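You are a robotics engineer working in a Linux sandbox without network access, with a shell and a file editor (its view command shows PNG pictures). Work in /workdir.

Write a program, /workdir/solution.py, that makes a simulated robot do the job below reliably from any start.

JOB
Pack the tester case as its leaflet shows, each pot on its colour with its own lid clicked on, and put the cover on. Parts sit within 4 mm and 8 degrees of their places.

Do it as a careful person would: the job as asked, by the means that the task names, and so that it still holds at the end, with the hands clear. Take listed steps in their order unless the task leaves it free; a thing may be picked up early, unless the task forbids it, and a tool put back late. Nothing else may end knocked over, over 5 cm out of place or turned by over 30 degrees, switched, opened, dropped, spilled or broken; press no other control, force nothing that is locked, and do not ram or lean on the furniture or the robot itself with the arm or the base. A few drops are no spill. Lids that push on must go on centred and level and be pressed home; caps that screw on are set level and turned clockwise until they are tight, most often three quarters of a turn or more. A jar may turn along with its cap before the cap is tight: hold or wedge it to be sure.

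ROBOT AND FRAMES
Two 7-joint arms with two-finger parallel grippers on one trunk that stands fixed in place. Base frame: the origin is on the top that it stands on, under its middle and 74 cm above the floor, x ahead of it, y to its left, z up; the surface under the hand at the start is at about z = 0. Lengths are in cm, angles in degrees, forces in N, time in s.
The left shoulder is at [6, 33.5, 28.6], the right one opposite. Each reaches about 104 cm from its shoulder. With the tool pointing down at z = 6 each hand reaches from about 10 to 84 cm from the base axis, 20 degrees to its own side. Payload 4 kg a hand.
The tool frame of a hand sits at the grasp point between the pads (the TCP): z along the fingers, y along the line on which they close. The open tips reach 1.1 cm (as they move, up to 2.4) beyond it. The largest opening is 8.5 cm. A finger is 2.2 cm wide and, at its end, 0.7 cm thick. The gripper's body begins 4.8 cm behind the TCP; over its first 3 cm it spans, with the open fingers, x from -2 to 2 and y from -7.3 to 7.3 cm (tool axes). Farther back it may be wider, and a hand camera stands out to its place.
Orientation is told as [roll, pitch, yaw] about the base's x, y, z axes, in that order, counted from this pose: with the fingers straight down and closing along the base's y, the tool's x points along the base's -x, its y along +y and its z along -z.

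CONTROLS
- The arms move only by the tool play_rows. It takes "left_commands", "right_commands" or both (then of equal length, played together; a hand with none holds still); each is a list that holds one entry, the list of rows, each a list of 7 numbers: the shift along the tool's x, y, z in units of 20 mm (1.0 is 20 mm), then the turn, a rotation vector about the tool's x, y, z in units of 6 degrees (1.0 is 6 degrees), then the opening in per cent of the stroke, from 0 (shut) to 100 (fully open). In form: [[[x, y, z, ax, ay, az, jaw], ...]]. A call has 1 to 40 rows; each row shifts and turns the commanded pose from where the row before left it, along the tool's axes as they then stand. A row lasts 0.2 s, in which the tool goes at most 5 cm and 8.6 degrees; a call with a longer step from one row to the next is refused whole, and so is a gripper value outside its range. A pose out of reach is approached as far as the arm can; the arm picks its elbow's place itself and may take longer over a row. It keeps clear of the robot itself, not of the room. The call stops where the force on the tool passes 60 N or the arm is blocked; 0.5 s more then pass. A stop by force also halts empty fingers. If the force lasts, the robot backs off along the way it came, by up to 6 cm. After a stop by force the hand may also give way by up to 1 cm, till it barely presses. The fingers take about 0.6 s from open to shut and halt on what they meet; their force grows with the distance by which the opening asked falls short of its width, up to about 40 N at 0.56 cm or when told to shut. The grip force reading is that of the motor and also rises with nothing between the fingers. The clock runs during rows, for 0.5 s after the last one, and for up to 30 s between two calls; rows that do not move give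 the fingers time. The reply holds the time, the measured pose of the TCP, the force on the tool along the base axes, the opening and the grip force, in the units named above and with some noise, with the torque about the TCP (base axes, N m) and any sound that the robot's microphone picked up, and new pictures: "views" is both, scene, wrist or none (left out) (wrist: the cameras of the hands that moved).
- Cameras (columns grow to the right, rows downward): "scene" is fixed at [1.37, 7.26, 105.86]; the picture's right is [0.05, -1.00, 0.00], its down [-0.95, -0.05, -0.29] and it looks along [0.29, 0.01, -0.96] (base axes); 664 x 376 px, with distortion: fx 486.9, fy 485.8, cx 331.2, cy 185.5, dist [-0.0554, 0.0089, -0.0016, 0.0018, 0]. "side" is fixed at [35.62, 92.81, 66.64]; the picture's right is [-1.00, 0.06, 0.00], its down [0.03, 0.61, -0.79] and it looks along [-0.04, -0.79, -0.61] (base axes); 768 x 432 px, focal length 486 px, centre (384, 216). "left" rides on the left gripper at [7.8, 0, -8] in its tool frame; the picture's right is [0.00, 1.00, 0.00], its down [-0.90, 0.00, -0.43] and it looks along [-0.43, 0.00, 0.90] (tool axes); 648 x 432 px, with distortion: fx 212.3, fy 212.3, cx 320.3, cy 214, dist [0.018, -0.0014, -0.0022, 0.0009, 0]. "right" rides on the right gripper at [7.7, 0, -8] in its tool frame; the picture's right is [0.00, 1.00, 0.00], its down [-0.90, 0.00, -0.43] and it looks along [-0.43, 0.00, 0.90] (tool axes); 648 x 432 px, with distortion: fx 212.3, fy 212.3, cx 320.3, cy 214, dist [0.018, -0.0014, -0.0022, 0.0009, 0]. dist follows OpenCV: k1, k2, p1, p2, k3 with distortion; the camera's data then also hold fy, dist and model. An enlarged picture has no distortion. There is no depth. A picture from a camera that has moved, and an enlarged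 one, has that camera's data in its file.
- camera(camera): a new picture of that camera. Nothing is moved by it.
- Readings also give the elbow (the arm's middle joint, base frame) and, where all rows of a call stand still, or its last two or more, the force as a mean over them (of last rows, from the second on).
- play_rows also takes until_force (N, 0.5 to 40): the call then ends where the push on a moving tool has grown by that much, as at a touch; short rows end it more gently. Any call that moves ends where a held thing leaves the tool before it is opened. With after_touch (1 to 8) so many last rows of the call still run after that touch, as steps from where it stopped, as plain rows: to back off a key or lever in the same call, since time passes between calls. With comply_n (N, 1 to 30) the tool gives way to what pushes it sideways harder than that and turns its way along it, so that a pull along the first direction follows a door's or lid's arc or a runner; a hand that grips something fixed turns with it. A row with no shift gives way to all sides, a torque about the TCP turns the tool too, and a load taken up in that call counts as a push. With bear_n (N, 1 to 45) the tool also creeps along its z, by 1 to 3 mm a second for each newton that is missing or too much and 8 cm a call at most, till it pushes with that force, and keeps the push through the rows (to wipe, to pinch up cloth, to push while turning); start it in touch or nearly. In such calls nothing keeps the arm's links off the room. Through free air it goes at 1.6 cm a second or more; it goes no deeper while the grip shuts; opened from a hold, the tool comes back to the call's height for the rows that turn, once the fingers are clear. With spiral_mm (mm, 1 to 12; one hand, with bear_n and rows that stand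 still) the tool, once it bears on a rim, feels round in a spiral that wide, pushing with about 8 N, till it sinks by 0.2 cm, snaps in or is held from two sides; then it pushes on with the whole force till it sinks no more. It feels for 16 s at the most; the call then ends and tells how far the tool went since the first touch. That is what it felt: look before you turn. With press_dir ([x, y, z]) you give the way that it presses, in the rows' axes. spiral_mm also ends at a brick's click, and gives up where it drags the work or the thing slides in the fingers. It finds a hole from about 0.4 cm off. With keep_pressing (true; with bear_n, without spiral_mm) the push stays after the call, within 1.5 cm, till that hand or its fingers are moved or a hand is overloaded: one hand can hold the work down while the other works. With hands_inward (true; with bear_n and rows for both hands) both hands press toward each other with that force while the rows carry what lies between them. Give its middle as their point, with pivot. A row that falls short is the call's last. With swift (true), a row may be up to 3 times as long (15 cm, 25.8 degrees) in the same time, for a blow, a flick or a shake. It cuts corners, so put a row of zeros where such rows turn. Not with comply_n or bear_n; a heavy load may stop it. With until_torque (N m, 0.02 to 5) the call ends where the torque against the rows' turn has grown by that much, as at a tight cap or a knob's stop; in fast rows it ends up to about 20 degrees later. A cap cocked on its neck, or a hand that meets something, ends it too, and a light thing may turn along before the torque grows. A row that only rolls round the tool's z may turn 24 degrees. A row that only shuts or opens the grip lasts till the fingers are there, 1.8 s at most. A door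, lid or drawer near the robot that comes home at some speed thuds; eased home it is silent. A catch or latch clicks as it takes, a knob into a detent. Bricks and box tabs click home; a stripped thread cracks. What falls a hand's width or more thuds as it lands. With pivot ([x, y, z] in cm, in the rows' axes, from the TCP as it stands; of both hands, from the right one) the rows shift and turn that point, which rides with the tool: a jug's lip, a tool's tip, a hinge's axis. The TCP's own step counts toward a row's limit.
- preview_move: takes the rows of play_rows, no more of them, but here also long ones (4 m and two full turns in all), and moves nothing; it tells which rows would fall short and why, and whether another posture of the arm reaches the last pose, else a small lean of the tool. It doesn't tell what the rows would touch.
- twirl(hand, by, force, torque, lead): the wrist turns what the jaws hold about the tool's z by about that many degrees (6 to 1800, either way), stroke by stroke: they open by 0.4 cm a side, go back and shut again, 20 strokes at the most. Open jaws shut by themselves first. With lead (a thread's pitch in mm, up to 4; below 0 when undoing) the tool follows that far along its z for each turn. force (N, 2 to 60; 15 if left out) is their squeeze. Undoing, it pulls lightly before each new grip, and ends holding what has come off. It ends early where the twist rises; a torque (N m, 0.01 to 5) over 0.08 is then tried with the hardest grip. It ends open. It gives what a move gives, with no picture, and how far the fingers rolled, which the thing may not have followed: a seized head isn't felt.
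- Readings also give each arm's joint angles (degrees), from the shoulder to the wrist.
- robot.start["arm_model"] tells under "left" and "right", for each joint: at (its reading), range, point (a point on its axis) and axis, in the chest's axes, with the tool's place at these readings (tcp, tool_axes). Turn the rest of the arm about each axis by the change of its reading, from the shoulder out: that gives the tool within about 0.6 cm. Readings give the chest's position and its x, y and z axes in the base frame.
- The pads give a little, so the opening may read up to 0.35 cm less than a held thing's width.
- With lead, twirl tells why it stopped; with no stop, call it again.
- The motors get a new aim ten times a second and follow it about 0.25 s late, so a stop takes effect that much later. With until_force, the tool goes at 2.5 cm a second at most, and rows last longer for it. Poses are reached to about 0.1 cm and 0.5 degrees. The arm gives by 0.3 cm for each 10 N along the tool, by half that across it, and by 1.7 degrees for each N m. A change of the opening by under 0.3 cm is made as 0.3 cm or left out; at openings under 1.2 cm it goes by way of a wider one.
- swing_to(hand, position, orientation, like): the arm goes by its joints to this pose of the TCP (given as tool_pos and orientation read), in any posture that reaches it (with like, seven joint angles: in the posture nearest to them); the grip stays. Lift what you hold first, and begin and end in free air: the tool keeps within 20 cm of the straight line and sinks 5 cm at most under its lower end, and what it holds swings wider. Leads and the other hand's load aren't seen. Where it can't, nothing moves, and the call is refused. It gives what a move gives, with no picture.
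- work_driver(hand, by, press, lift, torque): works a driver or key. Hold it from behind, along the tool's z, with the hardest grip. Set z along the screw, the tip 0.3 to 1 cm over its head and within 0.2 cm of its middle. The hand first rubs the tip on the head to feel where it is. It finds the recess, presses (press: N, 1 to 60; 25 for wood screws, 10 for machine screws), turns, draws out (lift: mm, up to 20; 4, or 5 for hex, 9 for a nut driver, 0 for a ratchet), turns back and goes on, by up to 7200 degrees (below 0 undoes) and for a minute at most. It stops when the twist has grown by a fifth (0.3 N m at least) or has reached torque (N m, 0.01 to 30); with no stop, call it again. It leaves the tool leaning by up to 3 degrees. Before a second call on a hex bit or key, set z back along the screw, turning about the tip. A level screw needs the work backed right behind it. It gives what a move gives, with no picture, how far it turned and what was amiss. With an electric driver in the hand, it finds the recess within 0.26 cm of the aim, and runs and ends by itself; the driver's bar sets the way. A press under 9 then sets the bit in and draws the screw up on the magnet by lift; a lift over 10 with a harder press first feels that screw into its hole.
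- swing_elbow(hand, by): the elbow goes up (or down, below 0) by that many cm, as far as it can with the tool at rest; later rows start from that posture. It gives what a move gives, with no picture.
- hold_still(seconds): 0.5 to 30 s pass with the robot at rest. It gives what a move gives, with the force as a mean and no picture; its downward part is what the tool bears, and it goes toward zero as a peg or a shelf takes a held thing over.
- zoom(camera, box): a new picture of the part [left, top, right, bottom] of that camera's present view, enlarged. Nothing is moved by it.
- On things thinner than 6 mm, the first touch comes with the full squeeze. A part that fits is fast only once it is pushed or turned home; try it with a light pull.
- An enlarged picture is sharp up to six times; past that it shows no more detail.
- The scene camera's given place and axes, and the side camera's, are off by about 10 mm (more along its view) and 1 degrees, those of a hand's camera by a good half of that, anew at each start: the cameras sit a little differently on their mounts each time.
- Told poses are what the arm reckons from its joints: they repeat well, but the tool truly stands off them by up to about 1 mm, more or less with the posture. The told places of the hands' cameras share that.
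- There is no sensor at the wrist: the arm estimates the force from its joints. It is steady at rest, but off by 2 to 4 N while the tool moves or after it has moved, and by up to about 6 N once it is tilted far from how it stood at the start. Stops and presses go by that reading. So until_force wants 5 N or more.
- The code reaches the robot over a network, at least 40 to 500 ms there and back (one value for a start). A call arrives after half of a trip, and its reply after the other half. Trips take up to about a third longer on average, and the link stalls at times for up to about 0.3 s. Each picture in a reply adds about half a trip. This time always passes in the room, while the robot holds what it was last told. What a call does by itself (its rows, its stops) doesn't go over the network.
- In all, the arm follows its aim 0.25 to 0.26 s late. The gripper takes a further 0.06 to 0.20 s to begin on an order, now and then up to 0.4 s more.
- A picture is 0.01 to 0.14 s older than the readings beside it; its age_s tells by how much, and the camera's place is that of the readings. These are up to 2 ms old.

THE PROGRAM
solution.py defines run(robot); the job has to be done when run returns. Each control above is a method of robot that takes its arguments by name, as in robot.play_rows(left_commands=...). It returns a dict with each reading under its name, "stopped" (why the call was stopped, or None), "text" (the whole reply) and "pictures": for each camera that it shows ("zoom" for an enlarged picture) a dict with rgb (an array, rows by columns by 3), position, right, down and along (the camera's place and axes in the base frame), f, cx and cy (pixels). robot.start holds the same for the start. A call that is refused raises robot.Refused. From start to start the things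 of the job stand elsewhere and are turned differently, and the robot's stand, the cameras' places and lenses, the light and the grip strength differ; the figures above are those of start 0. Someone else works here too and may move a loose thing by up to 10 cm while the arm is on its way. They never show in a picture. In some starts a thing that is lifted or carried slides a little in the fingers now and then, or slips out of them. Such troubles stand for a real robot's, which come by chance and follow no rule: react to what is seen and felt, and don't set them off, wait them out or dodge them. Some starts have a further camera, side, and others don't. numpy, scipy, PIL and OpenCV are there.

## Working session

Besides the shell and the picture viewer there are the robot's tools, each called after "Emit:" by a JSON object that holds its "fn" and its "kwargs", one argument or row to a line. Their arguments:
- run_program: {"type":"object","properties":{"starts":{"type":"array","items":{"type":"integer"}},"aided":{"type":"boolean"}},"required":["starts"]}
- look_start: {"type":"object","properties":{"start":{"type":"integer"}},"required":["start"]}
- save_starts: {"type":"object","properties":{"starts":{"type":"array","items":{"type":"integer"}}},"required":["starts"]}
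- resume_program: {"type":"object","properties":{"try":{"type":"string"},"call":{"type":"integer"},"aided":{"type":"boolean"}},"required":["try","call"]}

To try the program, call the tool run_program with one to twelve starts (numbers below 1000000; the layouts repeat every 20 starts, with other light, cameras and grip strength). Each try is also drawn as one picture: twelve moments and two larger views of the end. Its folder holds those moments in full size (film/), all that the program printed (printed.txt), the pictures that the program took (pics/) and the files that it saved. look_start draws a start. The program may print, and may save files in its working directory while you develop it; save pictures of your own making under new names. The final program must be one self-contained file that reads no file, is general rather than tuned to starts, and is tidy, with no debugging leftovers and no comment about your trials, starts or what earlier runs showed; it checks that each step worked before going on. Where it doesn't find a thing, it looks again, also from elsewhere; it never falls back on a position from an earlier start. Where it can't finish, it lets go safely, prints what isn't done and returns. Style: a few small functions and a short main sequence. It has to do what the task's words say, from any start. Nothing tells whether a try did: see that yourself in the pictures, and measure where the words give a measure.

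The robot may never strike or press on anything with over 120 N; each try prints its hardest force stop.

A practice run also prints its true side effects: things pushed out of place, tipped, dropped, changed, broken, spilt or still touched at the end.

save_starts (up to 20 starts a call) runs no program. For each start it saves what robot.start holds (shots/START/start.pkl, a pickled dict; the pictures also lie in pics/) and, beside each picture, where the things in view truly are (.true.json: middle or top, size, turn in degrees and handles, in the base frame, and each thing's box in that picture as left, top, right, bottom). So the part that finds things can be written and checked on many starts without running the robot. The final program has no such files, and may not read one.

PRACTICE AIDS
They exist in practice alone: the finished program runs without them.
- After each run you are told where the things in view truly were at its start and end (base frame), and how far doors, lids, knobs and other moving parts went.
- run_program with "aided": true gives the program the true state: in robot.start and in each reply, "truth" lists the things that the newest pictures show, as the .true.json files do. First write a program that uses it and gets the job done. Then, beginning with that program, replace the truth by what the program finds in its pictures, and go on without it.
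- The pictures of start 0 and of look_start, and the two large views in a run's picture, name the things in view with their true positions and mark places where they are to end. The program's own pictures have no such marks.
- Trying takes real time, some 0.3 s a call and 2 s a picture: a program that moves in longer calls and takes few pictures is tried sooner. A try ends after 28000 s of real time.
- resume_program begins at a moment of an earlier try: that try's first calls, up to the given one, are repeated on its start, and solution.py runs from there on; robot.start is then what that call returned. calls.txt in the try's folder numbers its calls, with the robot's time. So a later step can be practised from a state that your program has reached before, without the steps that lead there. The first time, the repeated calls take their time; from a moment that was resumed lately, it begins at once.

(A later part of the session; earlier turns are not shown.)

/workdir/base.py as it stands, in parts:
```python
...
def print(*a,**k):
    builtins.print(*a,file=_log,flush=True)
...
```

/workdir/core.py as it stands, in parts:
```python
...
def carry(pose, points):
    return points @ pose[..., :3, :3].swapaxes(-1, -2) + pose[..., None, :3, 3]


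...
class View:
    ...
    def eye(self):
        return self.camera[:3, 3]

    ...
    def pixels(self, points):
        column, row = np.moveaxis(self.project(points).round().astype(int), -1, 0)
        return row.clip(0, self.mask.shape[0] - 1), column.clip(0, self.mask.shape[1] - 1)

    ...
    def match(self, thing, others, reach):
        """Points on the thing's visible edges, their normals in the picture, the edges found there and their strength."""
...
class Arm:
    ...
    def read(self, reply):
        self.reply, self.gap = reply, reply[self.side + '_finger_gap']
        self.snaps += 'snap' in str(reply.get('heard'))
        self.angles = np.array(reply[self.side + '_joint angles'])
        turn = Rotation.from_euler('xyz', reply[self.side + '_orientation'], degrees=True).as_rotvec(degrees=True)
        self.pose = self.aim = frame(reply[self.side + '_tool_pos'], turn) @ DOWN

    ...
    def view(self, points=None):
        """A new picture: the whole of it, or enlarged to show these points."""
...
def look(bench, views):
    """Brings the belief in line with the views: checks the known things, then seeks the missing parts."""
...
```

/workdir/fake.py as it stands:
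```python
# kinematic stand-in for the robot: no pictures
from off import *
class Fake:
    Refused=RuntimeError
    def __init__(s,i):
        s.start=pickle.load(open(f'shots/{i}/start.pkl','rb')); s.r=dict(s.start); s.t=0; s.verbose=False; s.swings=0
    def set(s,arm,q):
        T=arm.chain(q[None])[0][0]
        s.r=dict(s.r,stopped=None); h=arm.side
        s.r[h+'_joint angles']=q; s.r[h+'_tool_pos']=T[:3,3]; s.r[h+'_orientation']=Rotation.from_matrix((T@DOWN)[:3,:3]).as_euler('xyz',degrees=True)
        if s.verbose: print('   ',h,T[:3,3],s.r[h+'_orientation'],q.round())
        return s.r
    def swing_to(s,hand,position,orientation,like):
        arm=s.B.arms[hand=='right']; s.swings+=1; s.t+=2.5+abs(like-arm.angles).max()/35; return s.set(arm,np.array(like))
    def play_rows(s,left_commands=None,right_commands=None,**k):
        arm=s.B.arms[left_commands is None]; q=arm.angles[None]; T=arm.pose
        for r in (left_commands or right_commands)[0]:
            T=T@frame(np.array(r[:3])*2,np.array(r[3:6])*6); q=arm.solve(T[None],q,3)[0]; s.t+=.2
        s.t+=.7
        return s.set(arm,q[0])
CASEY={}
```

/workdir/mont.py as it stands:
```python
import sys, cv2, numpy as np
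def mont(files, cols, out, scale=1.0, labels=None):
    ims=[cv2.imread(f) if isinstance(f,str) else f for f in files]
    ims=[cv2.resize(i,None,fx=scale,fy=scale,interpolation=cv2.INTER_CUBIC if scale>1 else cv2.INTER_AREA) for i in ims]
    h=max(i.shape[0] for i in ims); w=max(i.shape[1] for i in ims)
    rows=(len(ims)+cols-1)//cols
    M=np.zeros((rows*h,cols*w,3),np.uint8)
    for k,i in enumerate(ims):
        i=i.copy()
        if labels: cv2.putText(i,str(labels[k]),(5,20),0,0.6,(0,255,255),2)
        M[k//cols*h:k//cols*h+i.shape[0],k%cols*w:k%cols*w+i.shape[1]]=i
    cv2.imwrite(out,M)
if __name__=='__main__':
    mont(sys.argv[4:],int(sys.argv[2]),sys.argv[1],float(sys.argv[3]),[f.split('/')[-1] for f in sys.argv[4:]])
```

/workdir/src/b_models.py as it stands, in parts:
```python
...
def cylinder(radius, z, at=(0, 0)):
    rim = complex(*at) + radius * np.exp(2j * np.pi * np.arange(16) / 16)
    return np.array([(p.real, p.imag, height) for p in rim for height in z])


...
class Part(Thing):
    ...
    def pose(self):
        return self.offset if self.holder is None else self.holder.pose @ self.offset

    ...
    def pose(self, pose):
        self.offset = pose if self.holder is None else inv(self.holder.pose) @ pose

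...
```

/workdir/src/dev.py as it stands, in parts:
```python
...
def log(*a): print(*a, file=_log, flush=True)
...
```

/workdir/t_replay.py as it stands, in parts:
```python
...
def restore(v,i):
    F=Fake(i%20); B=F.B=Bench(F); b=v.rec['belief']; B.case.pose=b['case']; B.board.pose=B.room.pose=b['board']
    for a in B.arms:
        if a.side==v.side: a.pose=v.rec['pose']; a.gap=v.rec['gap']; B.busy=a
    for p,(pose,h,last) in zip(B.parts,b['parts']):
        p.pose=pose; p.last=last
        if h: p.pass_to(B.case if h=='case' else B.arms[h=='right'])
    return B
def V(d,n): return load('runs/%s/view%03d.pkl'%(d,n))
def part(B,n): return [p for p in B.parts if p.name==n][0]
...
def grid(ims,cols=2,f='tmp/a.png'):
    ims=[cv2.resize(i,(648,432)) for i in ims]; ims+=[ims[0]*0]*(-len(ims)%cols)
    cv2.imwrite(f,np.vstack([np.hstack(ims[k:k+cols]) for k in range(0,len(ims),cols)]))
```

```bash
cd /workdir && cat src/g_*.py src/dev.py
```

```text
# ---------------------------------------------------------------- picking and placing

CARRY = 7.8
BACK = frame([0, 0, -3])


@functools.cache
def hand_points(*gaps):
    return spread_points([solid for gap in gaps for solid in finger_solids(gap)] + PALM)


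def above(tool):
    return raised(tool @ BACK, 6)


def awkwardness(bench, part, tools, least):
    """For each arm and each tool pose at the part: a cost, infinite where the hand does not fit or reach."""
    costs, lean = np.full((2, len(tools)), np.inf), 180 - tilt(tools)
    usable = np.flatnonzero(lean < 65)
    gaps = bench.clearance(tools[usable], hand_points(part.width, part.width + .5), [part])
    usable, gaps = usable[gaps.min(0) > least], gaps[:, gaps.min(0) > least]
    crowding = 3 * (np.exp(-gaps[:2] / .08).sum(0) + np.exp(-gaps[2:] / .35).sum(0))
    for arm, row in zip(bench.arms, costs if len(usable) else ()):
        slack = bench.postures(arm, np.concatenate([tools[usable], above(tools[usable])]))[1].reshape(2, -1).min(0)
        stretch = norm(tools[usable, :3, 3] - arm.places[1], axis=1) / 30
        row[usable] = np.where(slack > 0, lean[usable] / 25 + crowding + stretch + 2 * np.exp(-slack / 1.5), np.inf)
    return costs


def plan(bench, part, goals, whim):
    """The arm, the tool pose for the pick, and the part's pose at the goal; None if no grip serves both ends."""
    picks, places = products(part.pose @ part.symmetries, part.grips), products(goals, part.grips)
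    taking, putting = awkwardness(bench, part, picks, .08), awkwardness(bench, part, places, .05)
    putting += norm(((places @ bench.arms[0].camera_in_hand) - bench.case.pose)[:, :2, 3], axis=1) / 12
    for arm, row in zip(bench.arms, taking):
        distance, angle = apart(arm.pose, above(picks))
        row += np.minimum(distance / 10 + angle / 40, 2.5) + angle / 400 if arm is bench.busy else 3.8
    taking, putting = [(costs + whim * RANDOM.random(costs.shape)).reshape(2, -1, len(part.grips)) for costs in (taking, putting)]
    total = taking.min(1) + putting.min(1) + apart(part.grips[0], part.grips)[0] + whim * RANDOM.random((2, len(part.grips)))
    side, grip = np.unravel_index(total.argmin(), total.shape)
    if np.isfinite(total.min()):
        symmetry, goal = part.symmetries[taking[side, :, grip].argmin()], goals[putting[side, :, grip].argmin()]
        return bench.arms[side], part.pose @ symmetry @ part.grips[grip], goal @ inv(symmetry)


def free_spots(bench, part):
    """Sets of like poses for the part on near places of the board with room round them: standing, then lying."""
    yaw = np.degrees(np.arctan2(part.pose[1, 0], part.pose[0, 0]))
    grid = box(np.arange(-12, 11, 2), np.arange(-34, 35, 2), (0,))
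    poses = settled(bench, part, frame(carry(bench.board.pose, grid), [0, 0, yaw]))
    room = bench.clearance(poses, part.shape.corners * (1.2, 1.2, 1), [part, bench.board, bench.fixed[0]]).min(0)
    merit = 2 * room + 9 * (ground(bench, poses[:, :3, 3]) == BOARD_TOP) - apart(part.pose, poses)[0] / 25
    for _ in range(2):
        spot = poses[merit.argmax()]
        yield spot @ part.symmetries
        if len(part.rests) > 1:
            lying = settled(bench, part, frame(spot[:3, 3]) @ products(YAWS, about('y', [90, -90])))
            costs = awkwardness(bench, part, products(lying, part.grips[5:7]), .3).reshape(2, len(lying), -1).min((0, 2))
            yield products(lying[np.argsort(costs)[:8]], part.symmetries)
        merit -= 9 * (apart(spot, poses)[0] < 10)


def feel(arm, path, force=8, step=1.5, opening=None):
    """Moves gently along the path till the hand touches something. Returns how far from its end that was."""
    corners = [arm.aim, *path]
    arm.play(np.concatenate([line(*leg, step) for leg in zip(corners, corners[1:])]), opening, until_force=force)
    return apart(arm.pose, path[-1])[0]


def pick(bench, part, goals, whim):
    """Takes hold of the part in a way that suits one of the goals. Returns the arm and that goal, or None."""
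    for visit in range(4):
        move = plan(bench, part, goals, whim * (visit == 0))
        if move is None:
            return None
        arm, tool, goal = move
        distance, angle = apart(arm.pose, above(tool))
        if visit and arm is bench.busy and distance < 5 and angle < 50:
            break
        bench.use(arm)
        bench.travel(arm, above(tool), opening=part.width + 3)
        part.forget()
        look(bench, [arm.view(around(part.last[:3, 3], part.shape.radius + 5))])
        if part.pose is None:
            look(bench, [arm.view()])
        if part.pose is None:
            raise Trouble('it is no longer there')
    else:
        raise Trouble('it does not stay in its place')
    openings = part.width + np.array([1.4, .9, .5])
    gaps = np.array([bench.clearance(tool[None], hand_points(opening), [part]).min() for opening in openings])
    bench.move(arm, [above(tool)], openings[np.argmax(gaps >= min(.2, gaps[-1] - .03))])
    if feel(arm, [tool @ BACK, tool]) > .35:
        raise Trouble('the fingers met something')
    if arm.reply['stopped']:
        arm.play([raised(arm.pose, .25)])
    arm.play([arm.aim], 0)
    if not arm.holds(part) or arm.gap > part.width + .5:
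        part.forget()
        raise Trouble('the fingers did not close on it')
    part.pass_to(arm)
    return arm, goal


def sight(bench, arm, part, views):
    """Measures how the part sits in the fingers."""
    if not arm.holds(part):
        raise Trouble('it has slipped out')
    turn = 14 / part.shape.radius
    slides = np.kron(np.eye(2), arm.pose[:3, :3].T) * np.c_[[.35, .05, .3, turn * (part.width > 2) / 2 + .3, turn, .5]]
    hint = search(part.shape, part.pose[None], views[-1:], slides * 1.5, weight=0)
    support = best_fit(part, views, bench.things(), slides, .35, tries=16, hint=hint, enough=.92)
    part.held_fit = support, *agreement(part, views, bench.things())  # DEBUG
    if max(sureness(bench, part, views, support), support) < SURE:
        raise Trouble('it cannot be made out in the fingers')


def place(bench, arm, part, base, goal):
    """Sets the held part down at the goal, which is given relative to the case or the board."""
    def tool(height):
        return raised(base.pose @ goal @ inv(part.offset), height)

    def proud():
        return (arm.pose - tool(0))[2, 3]

    def measure(reach):
        views = [arm.view(), arm.view(carry(part.pose, part.shape.corners[abs(part.shape.corners).max(1) < 6.5] * 1.4))]
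        sight(bench, arm, part, views)
        if base is bench.case and not (bench.fit_case(views, reach) or bench.find_case(views[:1])):
            raise Trouble('the case is not to be seen')

    high, enough = CARRY - carry(base.pose @ goal, part.shape.corners)[:, 2].min(), .65 * min(part.depth, .85)
    for _ in range(3):
        load = np.vstack([hand_points(part.width), carry(part.offset, part.shape.corners)])
        bench.travel(arm, tool(high), load=load, floor=CARRY)
        measure(.5)
        if apart(arm.pose, tool(high))[0] < 3:
            break
    for trial in range(4):
        if bench.clearance(tool(0)[None], hand_points(part.width + .3)).min() < -.1:
            raise Trouble('the fingers have no room there')
        if feel(arm, [tool(proud()), tool(part.depth + .8)]) > .5:
            raise Trouble('something is in the way')
        measure(.6 if trial else .3)
        aside = frame(RANDOM.normal(0, .06 * trial, 3) * (1, 1, 0) + JOG(trial, base is bench.case))
        feel(arm, [aside @ tool(part.depth + .6), aside @ tool(-.4)], 6, .2)
        if not arm.holds(part):
            raise Trouble('it has slipped out')
        if proud() > enough:
            log('   spiral from', round(proud(), 2), arm.pose[:3, 3])
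            arm.play([arm.aim], rest=1, bear_n=8, spiral_mm=3)
        log('   proud', round(proud(), 2), 'hold', P6(part.offset), np.round(part.held_fit, 2), 'case', P6(bench.case.pose), np.round(bench.case_fit, 2))
        if proud() < enough:
            return
        bench.move(arm, [raised(arm.pose, part.depth + .8 - proud())])
    raise Trouble('it does not go in')


def let_go(bench, arm):
    """Opens the fingers a little and draws the hand back."""
    for part in bench.held_by(arm):
        part.pass_to(None)
    arm.play([arm.aim], max(arm.opening, arm.gap + .5))
    if arm.pose[2, 3] < 14:
        arm.play([arm.pose @ BACK, above(arm.pose)], rest=1)


def press_home(bench, arm, lid):
    """Presses on the middle of a lid with shut fingers. Tells whether it clicked or is as low as a shut lid."""
    top = (bench.case.pose @ lid.seat)[:3, 3] + (0, 0, .6)
    tools = frame(top) @ about('z', np.arange(0, 360, 15)) @ DOWN @ frame([0, 0, -tip_reach(0)])
    hover = bench.best_pose(arm, raised(tools, 5), apart(arm.pose, tools)[1] / 20)
    bench.move(arm, [hover], 0)
    feel(arm, [raised(hover, -3.8), *line(raised(hover, -3.8), raised(hover, -5.3), .25)], 6)
    touch = arm.pose[2, 3] - tools[0, 2, 3]
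    if touch < .6:
        arm.play([arm.aim], rest=5, bear_n=30)
    proud = arm.pose[2, 3] - tools[0, 2, 3]
    log('   pressed', round(touch, 2), round(proud, 2), arm.snaps)
    arm.play([raised(hover, 2)], rest=1)
    return arm.snaps > 0 or abs(proud) < .12


def seat_errors(bench, part):
    """How far the part is from its seat, and the angle to each of its like poses there."""
    seat = bench.case.pose @ part.seat
    x, y, z = (part.pose - seat)[:3, 3]
    return norm([x, y, max(z - .1, 0)]), apart(seat @ part.symmetries, part.pose)[1]


def is_seated(bench, part):
    distance, angles = seat_errors(bench, part)
    rise = part.corners()[:, 2].max() - carry(bench.case.pose @ part.seat, part.shape.corners)[:, 2].max()
    return distance < .3 + .15 * part.clicks and rise < .37 + .3 * part.clicks and angles.min() < (9 if len(angles) > 2 else 5)


def check(bench, part, views):
    """Measures where a part lies that has been put in; it is lost if it is not there."""
    support = best_fit(part, views, bench.things(), np.diag([.2, .2, .2, *[8 / part.shape.radius] * 3]), .4)
    sure = sureness(bench, part, views, support)
    log('   check', part.name, round(sure, 2), round(support, 2), P6(inv(bench.case.pose) @ part.pose), part.seat[:3, 3], np.round(bench.case_fit, 2))
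    if max(sure, support) < SURE:
        part.forget()


def set_aside(bench, part, whim):
    """Puts the part on a free spot of the board. Tells whether it could be taken."""
    for goals in free_spots(bench, part):
        held = pick(bench, part, goals, whim)
        if held:
            place(bench, held[0], part, bench.board, inv(bench.board.pose) @ held[1])
            let_go(bench, held[0])
            return True
    return False


def make_room(bench, part, whim):
    """Puts a part that no grip can bring into its seat, or else a thing beside it, on a free spot."""
    gaps = {other: other.distance(part.corners()).min() for other in bench.known() if other.holder is None}
    for other in sorted(gaps, key=lambda other: (other is not part, gaps[other])):
        if gaps[other] < 7 and set_aside(bench, other, whim):
            return
    part.forget()
    raise Trouble('no grip gets at it')


def put_in(bench, part, whim):
    """One try at bringing the part into its seat, or at making that possible."""
    if is_seated(bench, part):
        arm = bench.arms[0] if bench.busy is None else bench.busy
        bench.aim(arm, part.pose[:3, 3], 20)
    else:
        held = pick(bench, part, bench.case.pose @ part.seat @ part.symmetries, whim)
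        if held is None:
            return make_room(bench, part, whim) if whim else part.forget()
        arm, goal = held
        arm.snaps = 0
        place(bench, arm, part, bench.case, inv(bench.case.pose) @ goal)
        let_go(bench, arm)
    if not (part.clicks and press_home(bench, arm, part)):
        views = [arm.view(around(part.pose[:3, 3], part.shape.radius + 7))]
        bench.fit_case(views, .6)
        check(bench, part, views)
        if part.clicks or part.pose is None or not is_seated(bench, part):
            return
    part.holder, part.offset = bench.case, part.seat @ part.symmetries[seat_errors(bench, part)[1].argmin()]


def put_down(bench, arm, part):
    """Sets a held part on a free spot or, if none can be reached, on what is under it."""
    for goals in free_spots(bench, part):
        costs = awkwardness(bench, part, goals @ inv(part.offset), 0)[bench.arms.index(arm)]
        if np.isfinite(costs.min()) and arm.holds(part):
            with contextlib.suppress(Trouble):
                return place(bench, arm, part, bench.board, inv(bench.board.pose) @ goals[costs.argmin()])
    if arm.holds(part):
        feel(arm, [raised(arm.pose, -part.corners()[:, 2].min())])


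def recover(bench):
    """Empties the hand after a trouble."""
    arm = bench.busy
    for part in bench.held_by(arm) if arm else ():
        put_down(bench, arm, part)
        part.forget()
    if arm:
        let_go(bench, arm)


def pack(bench, part):
    """Tries till the part sits in its seat, and tells whether it does."""
    for attempt in range(8):
        if part.holder is not bench.case:
            try:
                log('PART', part.name, attempt, P6(part.pose))
                TAG[0] = part.name
                part.doubt = 1.05 - .05 * attempt
                locate(bench, part, (180, 180, 110, 250)[attempt % 4])
                put_in(bench, part, min(attempt, 2))
            except Trouble as trouble:
                print(f'{part.name}: {trouble}')
                log('TROUBLE', trouble)
                recover(bench)
    return part.holder is bench.case


def inspect(bench):
    """Looks once more at what is packed. What has left its seat is to be packed again."""
    views = survey(bench, bench.case.pose[:3, 3] + (0, 0, FOAM_TOP), distance=25)
    if views and bench.fit_case(views, .4):
        for part in bench.held_by(bench.case)[len(COLOURS):]:
            part.pass_to(None)
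            check(bench, part, views)
            if part.pose is not None and is_seated(bench, part):
                part.pass_to(bench.case)


def run(robot):
    bench = Bench(robot)
    *contents, cover = bench.parts
    contents = [part for part in contents if not any(word in part.name for word in SKIP)]  # DEBUG
    try:
        get_bearings(bench)
        if all(pack(bench, part) for part in contents):
            inspect(bench)
            all(pack(bench, part) for part in [*contents, cover])
        bench.use(None)
    except Trouble as trouble:
        print(trouble)
    left = [part.name for part in bench.parts if part.holder is not bench.case]
    print('Not done: ' + ', '.join(left) if left else 'The case is packed and covered.')


# ================================================================ development only
import pickle, time, traceback
np.set_printoptions(precision=2, suppress=True, linewidth=220)
_log = open('log.txt', 'w')
def log(*a): print(*a, file=_log, flush=True)
def P6(p): return None if p is None else np.r_[p[:3, 3], turn_of(p)]
class Spy:
    def __init__(s, robot):
        s.robot, s.start, s.Refused, s.n, s.truth, s.t = robot, robot.start, robot.Refused, 0, {}, 0
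    def __getattr__(s, name):
        def call(**k):
            try: r = getattr(s.robot, name)(**k)
            except s.Refused as e: log('   REFUSED', name, k, e); raise
            s.n += 1; s.t = r.get('time_s', s.t)
            s.last = r
            h = k.get('hand') or k.get('camera') or ('left' if 'left_commands' in k else 'right')
            rows = k.get(h + '_commands', [[]])[0]
            if name in ('play_rows', 'swing_to'):
                log(f'  [{s.n}] {s.t:.1f} {name[:5]} {h[0]} n={len(rows)}', {a: b for a, b in k.items() if a in ('until_force', 'bear_n')} or '',
                    r[h + '_tool_pos'], r[h + '_orientation'], 'F', r[h + '_wrist_force'], 'gap', r[h + '_finger_gap'],
                    r['stopped'] or '', r.get('heard') or '')
            elif name == 'preview_move': log(f'  [{s.n}] preview', r['text'][:200])
            return r
        return call
_init = View.__init__
_count = itertools.count()
TAG = ['start']; SKIP = []
SPY = [None]; BENCH = []
def _view(self, picture, arm):
    _init(self, picture, arm)
    self.number = next(_count)
    rec = dict(picture, rgb=cv2.imencode('.jpg', picture['rgb'], [1, 97, cv2.IMWRITE_JPEG_SAMPLING_FACTOR, cv2.IMWRITE_JPEG_SAMPLING_FACTOR_444])[1], side=arm.side, pose=arm.pose, gap=arm.gap, mount=arm.mount, gains=arm.gains, tag=TAG[0],
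               truth=getattr(SPY[0], 'last', {}).get('truth') if 'last' in SPY[0].__dict__ else None, call=SPY[0].n,
               belief=BENCH and dict(case=BENCH[0].case.pose, board=BENCH[0].board.pose, parts=[(p.pose, getattr(p.holder, 'side', getattr(p.holder, 'name', None)), p.last) for p in BENCH[0].parts]))
    pickle.dump(rec, open(f'view{self.number:03d}.pkl', 'wb'))
    log(f'  view {self.number} {TAG[0]} f={self.f:.0f}')
View.__init__ = _view
_binit = Bench.__init__
def _bench(self, robot):
    _binit(self, robot); BENCH.append(self)
Bench.__init__ = _bench
_look = look
def look(bench, views):
    before = [p.pose for p in bench.parts]; t = time.time(); _look(bench, views)
    for p, b in zip(bench.parts, before):
        if b is None and p.pose is not None: log('   found', p.name, round(p.sure, 2), p.pose[:3, 3], 'tilt', tilt(p.pose).round(), '' if p.last is None else 'moved %.2f' % apart(p.last, p.pose)[0], true_of(p))
        if b is not None and p.pose is None: log('   lost', p.name)
    log('   look %.1fs missing' % (time.time() - t), [p.name for p in bench.parts if p.pose is None])
def true_of(p):
    T = SPY[0].__dict__.get('last', {}).get('truth') or []
    T = T.get('things', T) if isinstance(T, dict) else T
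    n = {'cover': 'case cover', 'brush': 'mini brush', 'roller': 'mini roller'}.get(p.name, p.name.replace('pot', 'tester'))
    c = [t for t in T if t['name'] == n]
    if not c or p.pose is None: return ''
    t = min(c, key=lambda t: norm(t['centre'] - p.pose[:3, 3]))
    return f"TRUE-err {p.pose[:3, 3] - t['centre']} tilt {min(tilt(p.pose), 180 - tilt(p.pose)):.0f}/{t['tilt']}"
_sight = sight
def sight(bench, arm, part, views):
    o = part.offset
    try: _sight(bench, arm, part, views)
    finally:
        d, a = apart(o, part.offset)
        log('   sight', 'SLID' * bool(d > .35 or a > 6), part.offset[:3, 3] - o[:3, 3], turn_of(part.offset @ inv(o)).round(), np.round(getattr(part, 'held_fit', 0), 2), true_of(part))
_run = run
def run(robot):
    robot = SPY[0] = Spy(robot)
    try: _run(robot)
    except Exception: log(traceback.format_exc()); print(traceback.format_exc()[-400:])

def JOG(trial, on):
    a = RANDOM.random() * 7; j = np.array([np.cos(a), np.sin(a), 0]) * JOG_SIZE * (trial == 0) * on
    if j.any(): log('   jog', j)
    return j
JOG_SIZE = 0
```

```bash
cd /workdir && cat t_replay.py && cat off.py | head -60 && cat t_dry.py
```

```text
from fake import *
import time,sys
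from mont import mont
def restore(v,i):
    F=Fake(i%20); B=F.B=Bench(F); b=v.rec['belief']; B.case.pose=b['case']; B.board.pose=B.room.pose=b['board']
    for a in B.arms:
        if a.side==v.side: a.pose=v.rec['pose']; a.gap=v.rec['gap']; B.busy=a
    for p,(pose,h,last) in zip(B.parts,b['parts']):
        p.pose=pose; p.last=last
        if h: p.pass_to(B.case if h=='case' else B.arms[h=='right'])
    return B
def V(d,n): return load('runs/%s/view%03d.pkl'%(d,n))
def part(B,n): return [p for p in B.parts if p.name==n][0]
def show(v,B,s=1,extra=()):
    im=img(v,s)
    for t in [B.case]+B.known(): draw(im,v,t,B.things(),s)
    for t in extra: draw(im,v,t,[t],s,(255,0,255))
    return im
def survey_views(d):
    vs=[]; 
    for f in sorted(glob.glob('runs/%s/view*.pkl'%d)):
        r=pickle.load(open(f,'rb'))
        if r['tag']!='start': nxt=f; break
        vs.append(f)
    vs=[load(f) for f in vs]
    out=[]
    for a,b in zip(vs,vs[1:]):
        if a.f<220<b.f and norm(a.told-b.told)<3 and norm(a.rec['pose']-b.rec['pose'])<.1: out+=[a,b]
    return out,load(nxt)
def grid(ims,cols=2,f='tmp/a.png'):
    ims=[cv2.resize(i,(648,432)) for i in ims]; ims+=[ims[0]*0]*(-len(ims)%cols)
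    cv2.imwrite(f,np.vstack([np.hstack(ims[k:k+cols]) for k in range(0,len(ims),cols)]))
import pickle,glob,types,os
from core import *
np.set_printoptions(precision=2, suppress=True, linewidth=200)
import core; core.log=lambda *a:None
def P6(p): return None if p is None else np.r_[p[:3, 3], turn_of(p)]
def load(f, mount=None):
    r=pickle.load(open(f,'rb')); r['rgb']=cv2.imdecode(r['rgb'],1)
    arm=types.SimpleNamespace(gains=r['gains'],mount=r['mount'] if mount is None else mount[r['side']],gap=r['gap'],pose=r['pose'])
    v=View(r,arm); v.rec=r; v.file=f; v.tag=r['tag']; v.side=r['side']; return v
def views(d,tag=None,side=None,mount=None):
    out=[]
    for f in sorted(glob.glob(d+'/view*.pkl')):
        r=pickle.load(open(f,'rb')); t=r['tag'] if isinstance(r['tag'],str) else r['tag'][0]
        if (tag is None or t in tag.split()) and side in (None,r['side']): out.append(load(f,mount))
    return out
def img(v,s=1): 
    im=np.uint8(np.clip(v.rgb[...,::-1]*255,0,255))
    return cv2.resize(im,None,fx=s,fy=s,interpolation=cv2.INTER_CUBIC) if s!=1 else im.copy()
def draw(im,v,thing,others=(),s=1,col=(0,255,0)):
    used=thing.shape.outline(carry(inv(thing.pose),v.eye[None]))[0]
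    p=carry(thing.pose,thing.shape.edges[used]); p=p[v.shows(p,thing,list(others) or [thing])]
    for q in (v.project(p)+.5)*s-.5: cv2.circle(im,(int(q[0]*16),int(q[1]*16)),8,col,-1,cv2.LINE_AA,4)
    return im
NEW=sorted(glob.glob('runs/010_start*'))
DIRS=['runs/008_start0']+['runs/009_start%d'%i for i in (1,4,6,8,11,15,18)]
MOUNTS=pickle.load(open('tmp/mounts.pkl','rb')) if os.path.exists('tmp/mounts.pkl') else {}
def resid(v,t,others=None,s=1.5,gain=15,reach=.12):
    l,n,f,_=v.match(t,others or [t],reach); n=n/norm(n,axis=1,keepdims=True); p=v.project(l); r=((f-p)*n).sum(-1)
    im=img(v,s)
    for a,b,c in zip(p,n,r):
        a=(a+.5)*s-.5
        if abs(c)<8: cv2.line(im,tuple(np.int32(a*16)),tuple(np.int32((a+b*c*gain)*16)),(0,255,255),1,cv2.LINE_AA,4)
        cv2.circle(im,tuple(np.int32(a*16)),20,(0,0,255) if abs(c)>=8 else (0,255,0),-1,cv2.LINE_AA,4)
    return im
from truth import truth
def closeups(word):
    for d in NEW:
        T=truth(int(d.split('start')[1]))
        for f in sorted(glob.glob(d+'/view*.pkl')):
            tag=pickle.load(open(f,'rb'))['tag']
            if tag[0]=='close' and word in tag[1]:
                t=[t for t in T if t['centre']==tag[2]]
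                if t: yield load(f,MOUNTS[d]),t[0]
def tpose(t): return frame(t['centre'],[0,0,t['yaw']+180*('swatch' in t['name'])])
def dims(make,x0,word,free=np.diag([.3,.3,.1,.1,.1,1]),step=.05,rounds=3,sel=lambda t:t['tilt']<1):
    """fits the shape's dimensions by coordinate search on the robust edge cost"""
    from scipy.spatial import cKDTree
    D=[(v,tpose(t)) for v,t in closeups(word) if sel(t)]; x=np.array(x0,float)
    for r in range(rounds):
        shape=make(*x); H=np.eye(len(x))*1e-3; g=np.zeros(len(x)); S=[];M=[];Q=[]
        alts=[make(*(x+step*e)) for e in np.eye(len(x))]
        for v,p in D:
            th=Thing('',shape,p); S.append(fit(th,[v],[th],free,.3)); Q.append(P6(inv(p)@th.pose)); l,n,f,_=v.match(th,[th],.12); n=n/norm(n,axis=1,keepdims=True)
            k=cKDTree(shape.edges).query(l)[1]; px=v.project(carry(th.pose,l)); res=((px-f)*n).sum(-1); J=[]
            for a in alts:
                d=(a.quadmid-shape.quadmid)[shape.edge_ids[k]]
                J.append(((v.project(carry(th.pose,l+d))-px)*n).sum(-1)/step)
            P=np.array([((v.project(carry(nudge(th.pose,.01*e),l))-px)*n).sum(-1)/.01 for e in free]); J=np.array(J); w=1/(1+(res/1.)**2)**2
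            A=P*w@P.T+np.eye(len(free))*3; Bm=J*w@P.T
            H+=J*w@J.T-Bm@np.linalg.solve(A,Bm.T); g+=J*w@res; M.append(np.median(abs(res)))
# dry run of the whole sequence with true poses and no pictures; argv: shuffle(0/1) layouts...
from t_replay import *
from t_find import tname
import core, types
LOG=[]
core.log=lambda *a:None; core.P6=P6; core.TAG=['']; core.SKIP=[]; core.JOG=lambda *a:0
def scene(i,shuffle):
    F=Fake(i); B=F.B=Bench(F); T=truth(i)
    tt={t['name']:t for t in T}
    sw=[t for t in T if 'brush' in t['name']]
    B.case.pose=frame((np.round((CASE(i)[:3,3]-(1.65,.35,0))/5)*5+(1.65,.35,0))*(1,1,0)); B.board.pose=B.room.pose=B.case.pose@frame([5.5,0,0])
    used=[]
    for p in B.parts:
        tt=[t for t in T if tname(t['name'])==p.name and t not in used]
        if tt: used.append(tt[0]); p.pose=tpose(tt[0])@about('y',90*(tt[0]['tilt']>60))
    for p in B.parts:
        if p.pose is None: p.pose=settled(B,p,B.board.pose[None]@frame([5,-20,0]))[0]; p.pose=next(free_spots(B,p))[0]
    if shuffle:
        R=np.random.default_rng(shuffle*100+i)
        for p in B.parts:
            for k in range(30):
                a=R.random()*7; q=nudge(p.pose,np.r_[R.uniform(3,10)*np.array([np.cos(a),np.sin(a)]),0,0,0,R.uniform(-40,40)]); q=settled(B,p,q[None])[0]
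                g=B.clearance(q[None],np.vstack([p.shape.corners,p.shape.dots]),[p,B.board,B.fixed[0]]).min()
                if g>1.5 and q[0,3]>-3 and abs(q[1,3]-B.board.pose[1,3])<43: p.pose=q; break
    return B,F
import glob
def CASE(i):
    d=[d for d in NEW+DIRS if d.endswith('start%d'%i)][0]
    return pickle.load(open(d+'/scene.pkl','rb'))['case'] if os.path.exists(d+'/scene.pkl') else MOUNTS[d]['case']
def flook(B,views):
    for p in B.parts:
        if p.pose is None and p.last is not None: p.pose=p.last
core.look=flook; Arm.view=lambda *a:None
def fsight(B,arm,p,views): p.held_fit=0
core.sight=fsight; Bench.fit_case=lambda *a:1; Bench.case_fit=0; core.check=lambda *a:None
_play=Arm.play
def play(arm,poses,opening=None,rest=0,**o):
    if o.get('until_force')==6: poses=[raised(poses[-1],.35)]
    _play(arm,poses,opening,rest,**o); arm.snaps=1
    arm.gap=max(arm.opening,CUR[0].width) if arm.opening==0 else arm.opening
Arm.play=play
_read=Arm.read
def read(arm,r):
    g=getattr(arm,'gap',None); _read(arm,r)
    if g is not None: arm.gap=g
Arm.read=read
CUR=[None]
_pick=core.pick
def pick(B,p,*a): CUR[0]=p; return _pick(B,p,*a)
core.pick=pick
_det=Bench.detour
def det(s,arm,ends,*l):
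    t=time.time(); r=_det(s,arm,ends,*l); LOG.append(f"{CUR[0] and CUR[0].name[:8]}:{arm.side[0]}{len(r) if r else 'FAIL'}/{time.time()-t:.0f}s"); return r
Bench.detour=det
_aside=core.set_aside
def aside(B,p,w): r=_aside(B,p,w); LOG.append(f'ASIDE({p.name},{r})'); return r
core.set_aside=aside
if __name__=='__main__':
  sh=int(sys.argv[1])
  for i in map(int,sys.argv[2:]):
    B,F=scene(i,sh); LOG.clear(); t0=time.time(); CUR[0]=B.parts[0]
    left,right=B.arms
    try:
        B.aim(left,(30,12,0),44)
        for arm in (right,left):
            circle_case(B,arm)
            for target in stations(B):
                if (target[1]>-3)==(arm is left) and not survey(B,target): LOG.append('NOSURVEY')
        for p in B.parts:
            if p.name=='cover': survey(B,B.case.pose[:3,3]+(0,0,FOAM_TOP),distance=25)
            q=p.pose[:3,3].copy()
            if not pack(B,p): LOG.append(f'NOTDONE {p.name} {q}'); p.pose=B.case.pose@p.seat; p.pass_to(B.case)
        B.use(None)
    except Trouble as e: LOG.append('TROUBLE '+str(e))
    print(i,'%.0fs'%(time.time()-t0),'swings',F.swings,*LOG,flush=True)
```

```bash
cd /workdir && grep -nE "^PART|TROUBLE|SLID|lost|found|view (6[6-9]|7[0-9]) |thud" runs/018_start36/log.txt | cut -c1-170 | sed -n '15,90p'; ls runs | tail -20; df -h /workdir | tail -1
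```

```text
68:   found swatch book 1.81 [48.09 40.5   1.73] tilt 2.0  TRUE-err [-0.11 -0.    0.13] tilt 2/0
69:   found brush 1.4 [45.61 16.63  1.51] tilt 0.0  TRUE-err [-0.09 -0.17  0.01] tilt 0/0
70:   found brush 1.41 [50.12 18.96  1.55] tilt 0.0  TRUE-err [-0.08  0.06  0.05] tilt 0/0
71:   found cover 1.27 [27.77 37.19  5.01] tilt 4.0  TRUE-err [-0.03 -0.21  0.01] tilt 4/0
73:PART red pot 0 [  32.63  -21.86    2.88   -0.     -0.   -124.71]
77:   found red pot 1.5 [ 32.64 -21.81   2.91] tilt 0.0 moved 0.06 TRUE-err [-0.06 -0.11  0.01] tilt 0/0
98:PART orange pot 0 [ 15.17   4.77   2.02   0.     0.   131.03]
102:   found orange pot 1.45 [15.08  4.73  2.02] tilt 0.0 moved 0.10 TRUE-err [-0.12 -0.07  0.02] tilt 0/0
123:PART yellow pot 0 [ 26.81 -36.77   2.92  -0.61   0.62   6.18]
129:   found yellow pot 1.45 [ 26.86 -36.65   2.92] tilt 1.0 moved 0.13 TRUE-err [-0.04 -0.05  0.02] tilt 1/0
150:PART green pot 0 [  3.14 -14.1    2.06   0.     0.    13.55]
157:   found green pot 1.41 [  3.07 -14.1    2.  ] tilt 0.0 moved 0.09 TRUE-err [-0.03 -0.1   0.  ] tilt 0/0
178:PART blue pot 0 [  32.6   -13.79    2.89   -0.     -0.   -115.01]
182:   found blue pot 1.37 [ 32.62 -13.75   2.91] tilt 0.0 moved 0.05 TRUE-err [-0.08 -0.05  0.01] tilt 0/0
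203:PART purple pot 0 [  13.25  -14.46    2.     -0.     -0.   -156.37]
207:   found purple pot 1.32 [ 13.22 -14.43   2.03] tilt 0.0 moved 0.05 TRUE-err [-0.08 -0.03  0.03] tilt 0/0
228:PART red lid 0 [ 41.16 -36.31   1.61  -1.09  -3.29 -61.81]
234:   found red lid 1.82 [ 41.13 -36.36   1.65] tilt 2.0 moved 0.08 TRUE-err [-0.07 -0.16  0.15] tilt 2/0
258:PART orange lid 0 [ 46.49 -28.59   1.58   0.     0.   -60.38]
262:   found orange lid 1.86 [ 46.5  -28.52   1.54] tilt 0.0 moved 0.08 TRUE-err [-0.1  -0.12  0.04] tilt 0/0
275:  view 66 orange lid f=998
286:PART yellow lid 0 [ 44.7  -11.3    1.5    0.     0.   112.85]
289:  view 67 yellow lid f=469
290:   found yellow lid 1.84 [ 44.89 -11.31   1.5 ] tilt 0.0 moved 0.19 TRUE-err [-0.01 -0.11  0.  ] tilt 0/0
298:  view 68 yellow lid f=212
299:  view 69 yellow lid f=1005
302:  view 70 yellow lid f=212
303:  view 71 yellow lid f=998
314:PART green lid 0 [  40.41  -19.29    1.51   -0.     -0.   -132.05]
317:  view 72 green lid f=466
318:   found green lid 1.86 [ 40.32 -19.31   1.52] tilt 0.0 moved 0.09 TRUE-err [-0.08 -0.11  0.02] tilt 0/0
325:TROUBLE stopped (right hand): the held thing left the tool; the commanded pose is now the measured one
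328:PART green lid 1 None
333:  view 73 green lid f=212
334:  view 74 green lid f=445
335:   found green lid 1.92 [35.74 10.81  4.21] tilt 3.0 moved 5.49 TRUE-err [-0.06 -0.09  0.31] tilt 3/180
337:TROUBLE no grip gets at it
339:PART green lid 2 None
342:  view 75 green lid f=212
343:  view 76 green lid f=280
344:   found green lid 1.86 [35.73 10.73  4.31] tilt 10.0 moved 0.14 TRUE-err [-0.07 -0.17  0.41] tilt 10/180
346:TROUBLE no grip gets at it
348:PART green lid 3 None
351:  view 77 green lid f=212
352:  view 78 green lid f=279
353:   found green lid 1.9 [35.74 10.85  4.14] tilt 6.0 moved 0.21 TRUE-err [-0.06 -0.05  0.24] tilt 6/180
355:TROUBLE no grip gets at it
357:PART green lid 4 None
360:  view 79 green lid f=212
362:   found green lid 1.76 [35.76 10.8   4.2 ] tilt 2.0 moved 0.08 TRUE-err [-0.04 -0.1   0.3 ] tilt 2/180
364:TROUBLE no grip gets at it
366:PART green lid 5 None
371:   found green lid 1.78 [35.69 10.8   4.35] tilt 14.0 moved 0.16 TRUE-err [-0.11 -0.1   0.45] tilt 14/180
373:TROUBLE no grip gets at it
375:PART green lid 6 None
380:   found green lid 1.9 [35.74 10.75  4.16] tilt 3.0 moved 0.20 TRUE-err [-0.06 -0.15  0.26] tilt 3/180
382:TROUBLE no grip gets at it
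384:PART green lid 7 None
389:   found green lid 1.88 [35.72 10.9   4.34] tilt 2.0 moved 0.23 TRUE-err [-0.08 -0.    0.44] tilt 2/180
391:TROUBLE no grip gets at it
013_start22
013_start25
014_start20
015_start20
016_start24
016_start26
016_start31
016_start32
017_start23
017_start27
017_start35
017_start38
017_start39
017_start46
018_start28
018_start29
018_start30
018_start36
018_start58
018_start59
/dev/vda        252G  3.8G   78G   5% /
```

```bash
cd /workdir && sed -n 318,336p runs/018_start36/log.txt | cut -c1-200; python -c "
from t_replay import *
grid([img(V('018_start36',n)) for n in (73,74,76,72)])"
```

```text
   found green lid 1.86 [ 40.32 -19.31   1.52] tilt 0.0 moved 0.09 TRUE-err [-0.08 -0.11  0.02] tilt 0/0
   look 0.2s missing []
  [233] 476.1 play_ r n=2  [40.32, -19.34, 12.69] [0.1, -0.2, -36.4] F [-1.6, 0.7, -0.3] gap 5.24  
  [234] 480.2 play_ r n=7 {'until_force': 8} [40.33, -19.29, 3.74] [0.0, -0.2, -36.4] F [-3.4, 0.2, 0.7] gap 5.24  
  [235] 481.9 play_ r n=1  [40.33, -19.28, 3.74] [0.0, -0.2, -36.4] F [-3.4, 0.2, 0.7] gap 3.81  
  [236] 483.1 play_ r n=3  [40.32, -19.31, 10.61] [0.0, -0.2, -36.4] F [-2.3, 0.6, -0.2] gap 3.81  
  [237] 485.6 swing r n=0  [33.17, 13.3, 10.62] [-0.2, -0.1, 30.4] F [-1.9, 0.5, -0.2] gap 0.0 stopped (right hand): the held thing left the tool; the commanded pose is now the measured one 
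TROUBLE stopped (right hand): the held thing left the tool; the commanded pose is now the measured one
  [238] 486.7 play_ r n=1  [33.19, 13.27, 10.63] [-0.1, -0.1, 30.4] F [-2.0, 0.5, -0.3] gap 0.59  
  [239] 488.1 play_ r n=4  [33.25, 13.24, 19.69] [-0.1, -0.1, 30.4] F [-2.7, 0.3, 0.6] gap 0.59  
PART green lid 1 None
  [240] 495.5 swing r n=0  [45.13, -38.74, 30.0] [0.0, 0.0, -179.8] F [-1.9, 0.6, 0.3] gap 0.59  
  [241] 496.5 play_ r n=2  [45.15, -38.83, 29.99] [0.0, 0.0, 179.7] F [-1.5, 1.8, -0.4] gap 0.59  
  [242] 501.0 swing l n=0  [31.07, 13.15, 19.4] [0.0, 0.0, 179.9] F [2.4, -0.1, -4.1] gap 4.09  
  [243] 502.0 play_ l n=2  [31.08, 13.16, 19.4] [0.0, -0.1, 179.9] F [2.2, 0.0, -4.2] gap 8.49  
  view 73 green lid f=212
  view 74 green lid f=445
   found green lid 1.92 [35.74 10.81  4.21] tilt 3.0 moved 5.49 TRUE-err [-0.06 -0.09  0.31] tilt 3/180
   look 2.8s missing []
```

View /workdir/tmp/a.png

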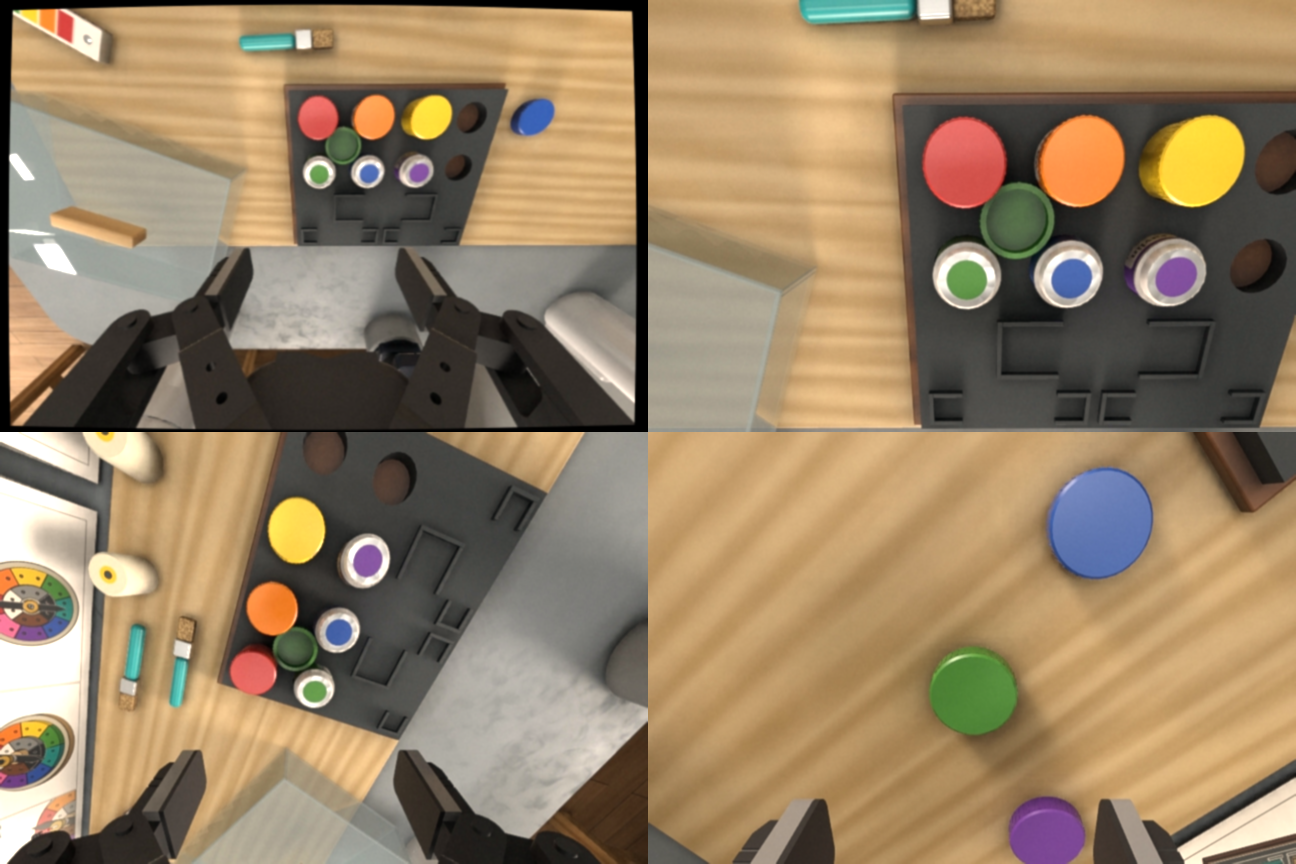

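```bash
cd /workdir && cp -r src tmp/src_v4 && cat > t_face.py <<'EOF'
from t_replay import *
import re
def ratio(lid,view,r0=1.72,r1=1.42):
    side=np.sign(carry(inv(lid.pose),view.eye[None])[0,2])
    rim,inside=[view.rgb[view.pixels(carry(lid.pose,cylinder(r,(.6*side,))))].max(1) for r in (r0,r1)]
    q=inside/rim
    return np.median(q), np.median(abs(np.log(q)))
if __name__=='__main__':
  for d in sys.argv[1:]:
    i=int(d.split('start')[1]); L=open('runs/%s/log.txt'%d).read().split('\n'); out=[]
    for k,l in enumerate(L):
        m=re.match(r'   found (\w+ lid) ',l)
        if not m: continue
        n=[int(x.split()[1]) for x in L[:k] if x.startswith('  view')][-1]
        v=V(d,n)
        if v.tag=='start': continue
        B=restore(v,i); p=part(B,m[1]); look(B,[v])
        if p.pose is None: out.append('none'); continue
        out.append('%d%s:%.2f/%.2f(%d)'%(n,m[1][0],*ratio(p,v),v.f/norm(v.eye-p.pose[:3,3])))
    print(d,*out,flush=True)
EOF
python t_face.py $(ls runs | grep -E "^01[78]_")
```

```text
017_start23 57r:1.02/0.02(22) 62o:1.00/0.01(27) 80o:1.00/0.01(13) 80y:1.00/0.00(10) 81y:1.01/0.01(24) 86g:1.01/0.02(22) 91b:1.02/0.02(22) 96p:1.00/0.01(23)
017_start27 64r:0.98/0.03(30) 69o:1.00/0.00(32) 74y:0.99/0.01(31) 79g:1.00/0.01(24) 84b:1.01/0.02(22) 89p:1.01/0.01(22)
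017_start35 57r:1.00/0.02(30) 62o:1.01/0.02(22) 67y:1.00/0.02(23) 72g:1.00/0.01(22) 74g:1.02/0.02(14) 75g:1.00/0.02(29) 80b:1.02/0.02(22) 85p:1.00/0.02(27)
017_start38
017_start39
017_start46 67r:1.01/0.02(22) 72o:1.00/0.02(23) 77y:1.00/0.01(31) 82g:1.01/0.03(22) 87b:1.00/0.02(25) 92p:0.96/0.06(23)
018_start28 57r:0.98/0.03(25) 62o:1.13/0.12(30) 67y:1.01/0.01(24) 72g:1.00/0.01(22) 74g:1.02/0.02(14) 75g:0.98/0.02(32) 80b:1.01/0.01(22) 85p:1.01/0.02(22)
018_start29 60r:1.02/0.02(22) 65o:0.98/0.03(25) 70y:1.00/0.01(31) 75g:0.99/0.02(22) 80b:1.01/0.01(22) 85p:0.98/0.02(23)
018_start30 57r:1.01/0.01(26) 62o:0.99/0.01(23) 67y:1.00/0.01(22) 72g:0.99/0.02(22) 77b:1.01/0.01(22) 82p:1.01/0.02(22)
018_start36 57r:1.01/0.02(22) 62o:1.00/0.01(23) 67y:1.00/0.01(22) 72g:1.00/0.01(22) 74g:0.69/0.37(18) 76g:0.60/0.52(11) 78g:0.55/0.60(11) 80g:0.59/0.53(17) 82g:0.58/0.54(17) 84g:0.71/0.34(11) 86g:0.53/0.64(11)
018_start58 57r:1.00/0.02(22) 62o:1.01/0.01(22) 67y:1.00/0.01(22) 72g:1.02/0.02(22) 77b:1.00/0.03(22) 82p:1.04/0.04(23)
018_start59 64r:1.02/0.03(29) 69o:1.01/0.01(23) 74y:1.00/0.01(31) 79g:0.97/0.03(27) 84b:0.97/0.03(30) 89p:0.99/0.02(23)
```

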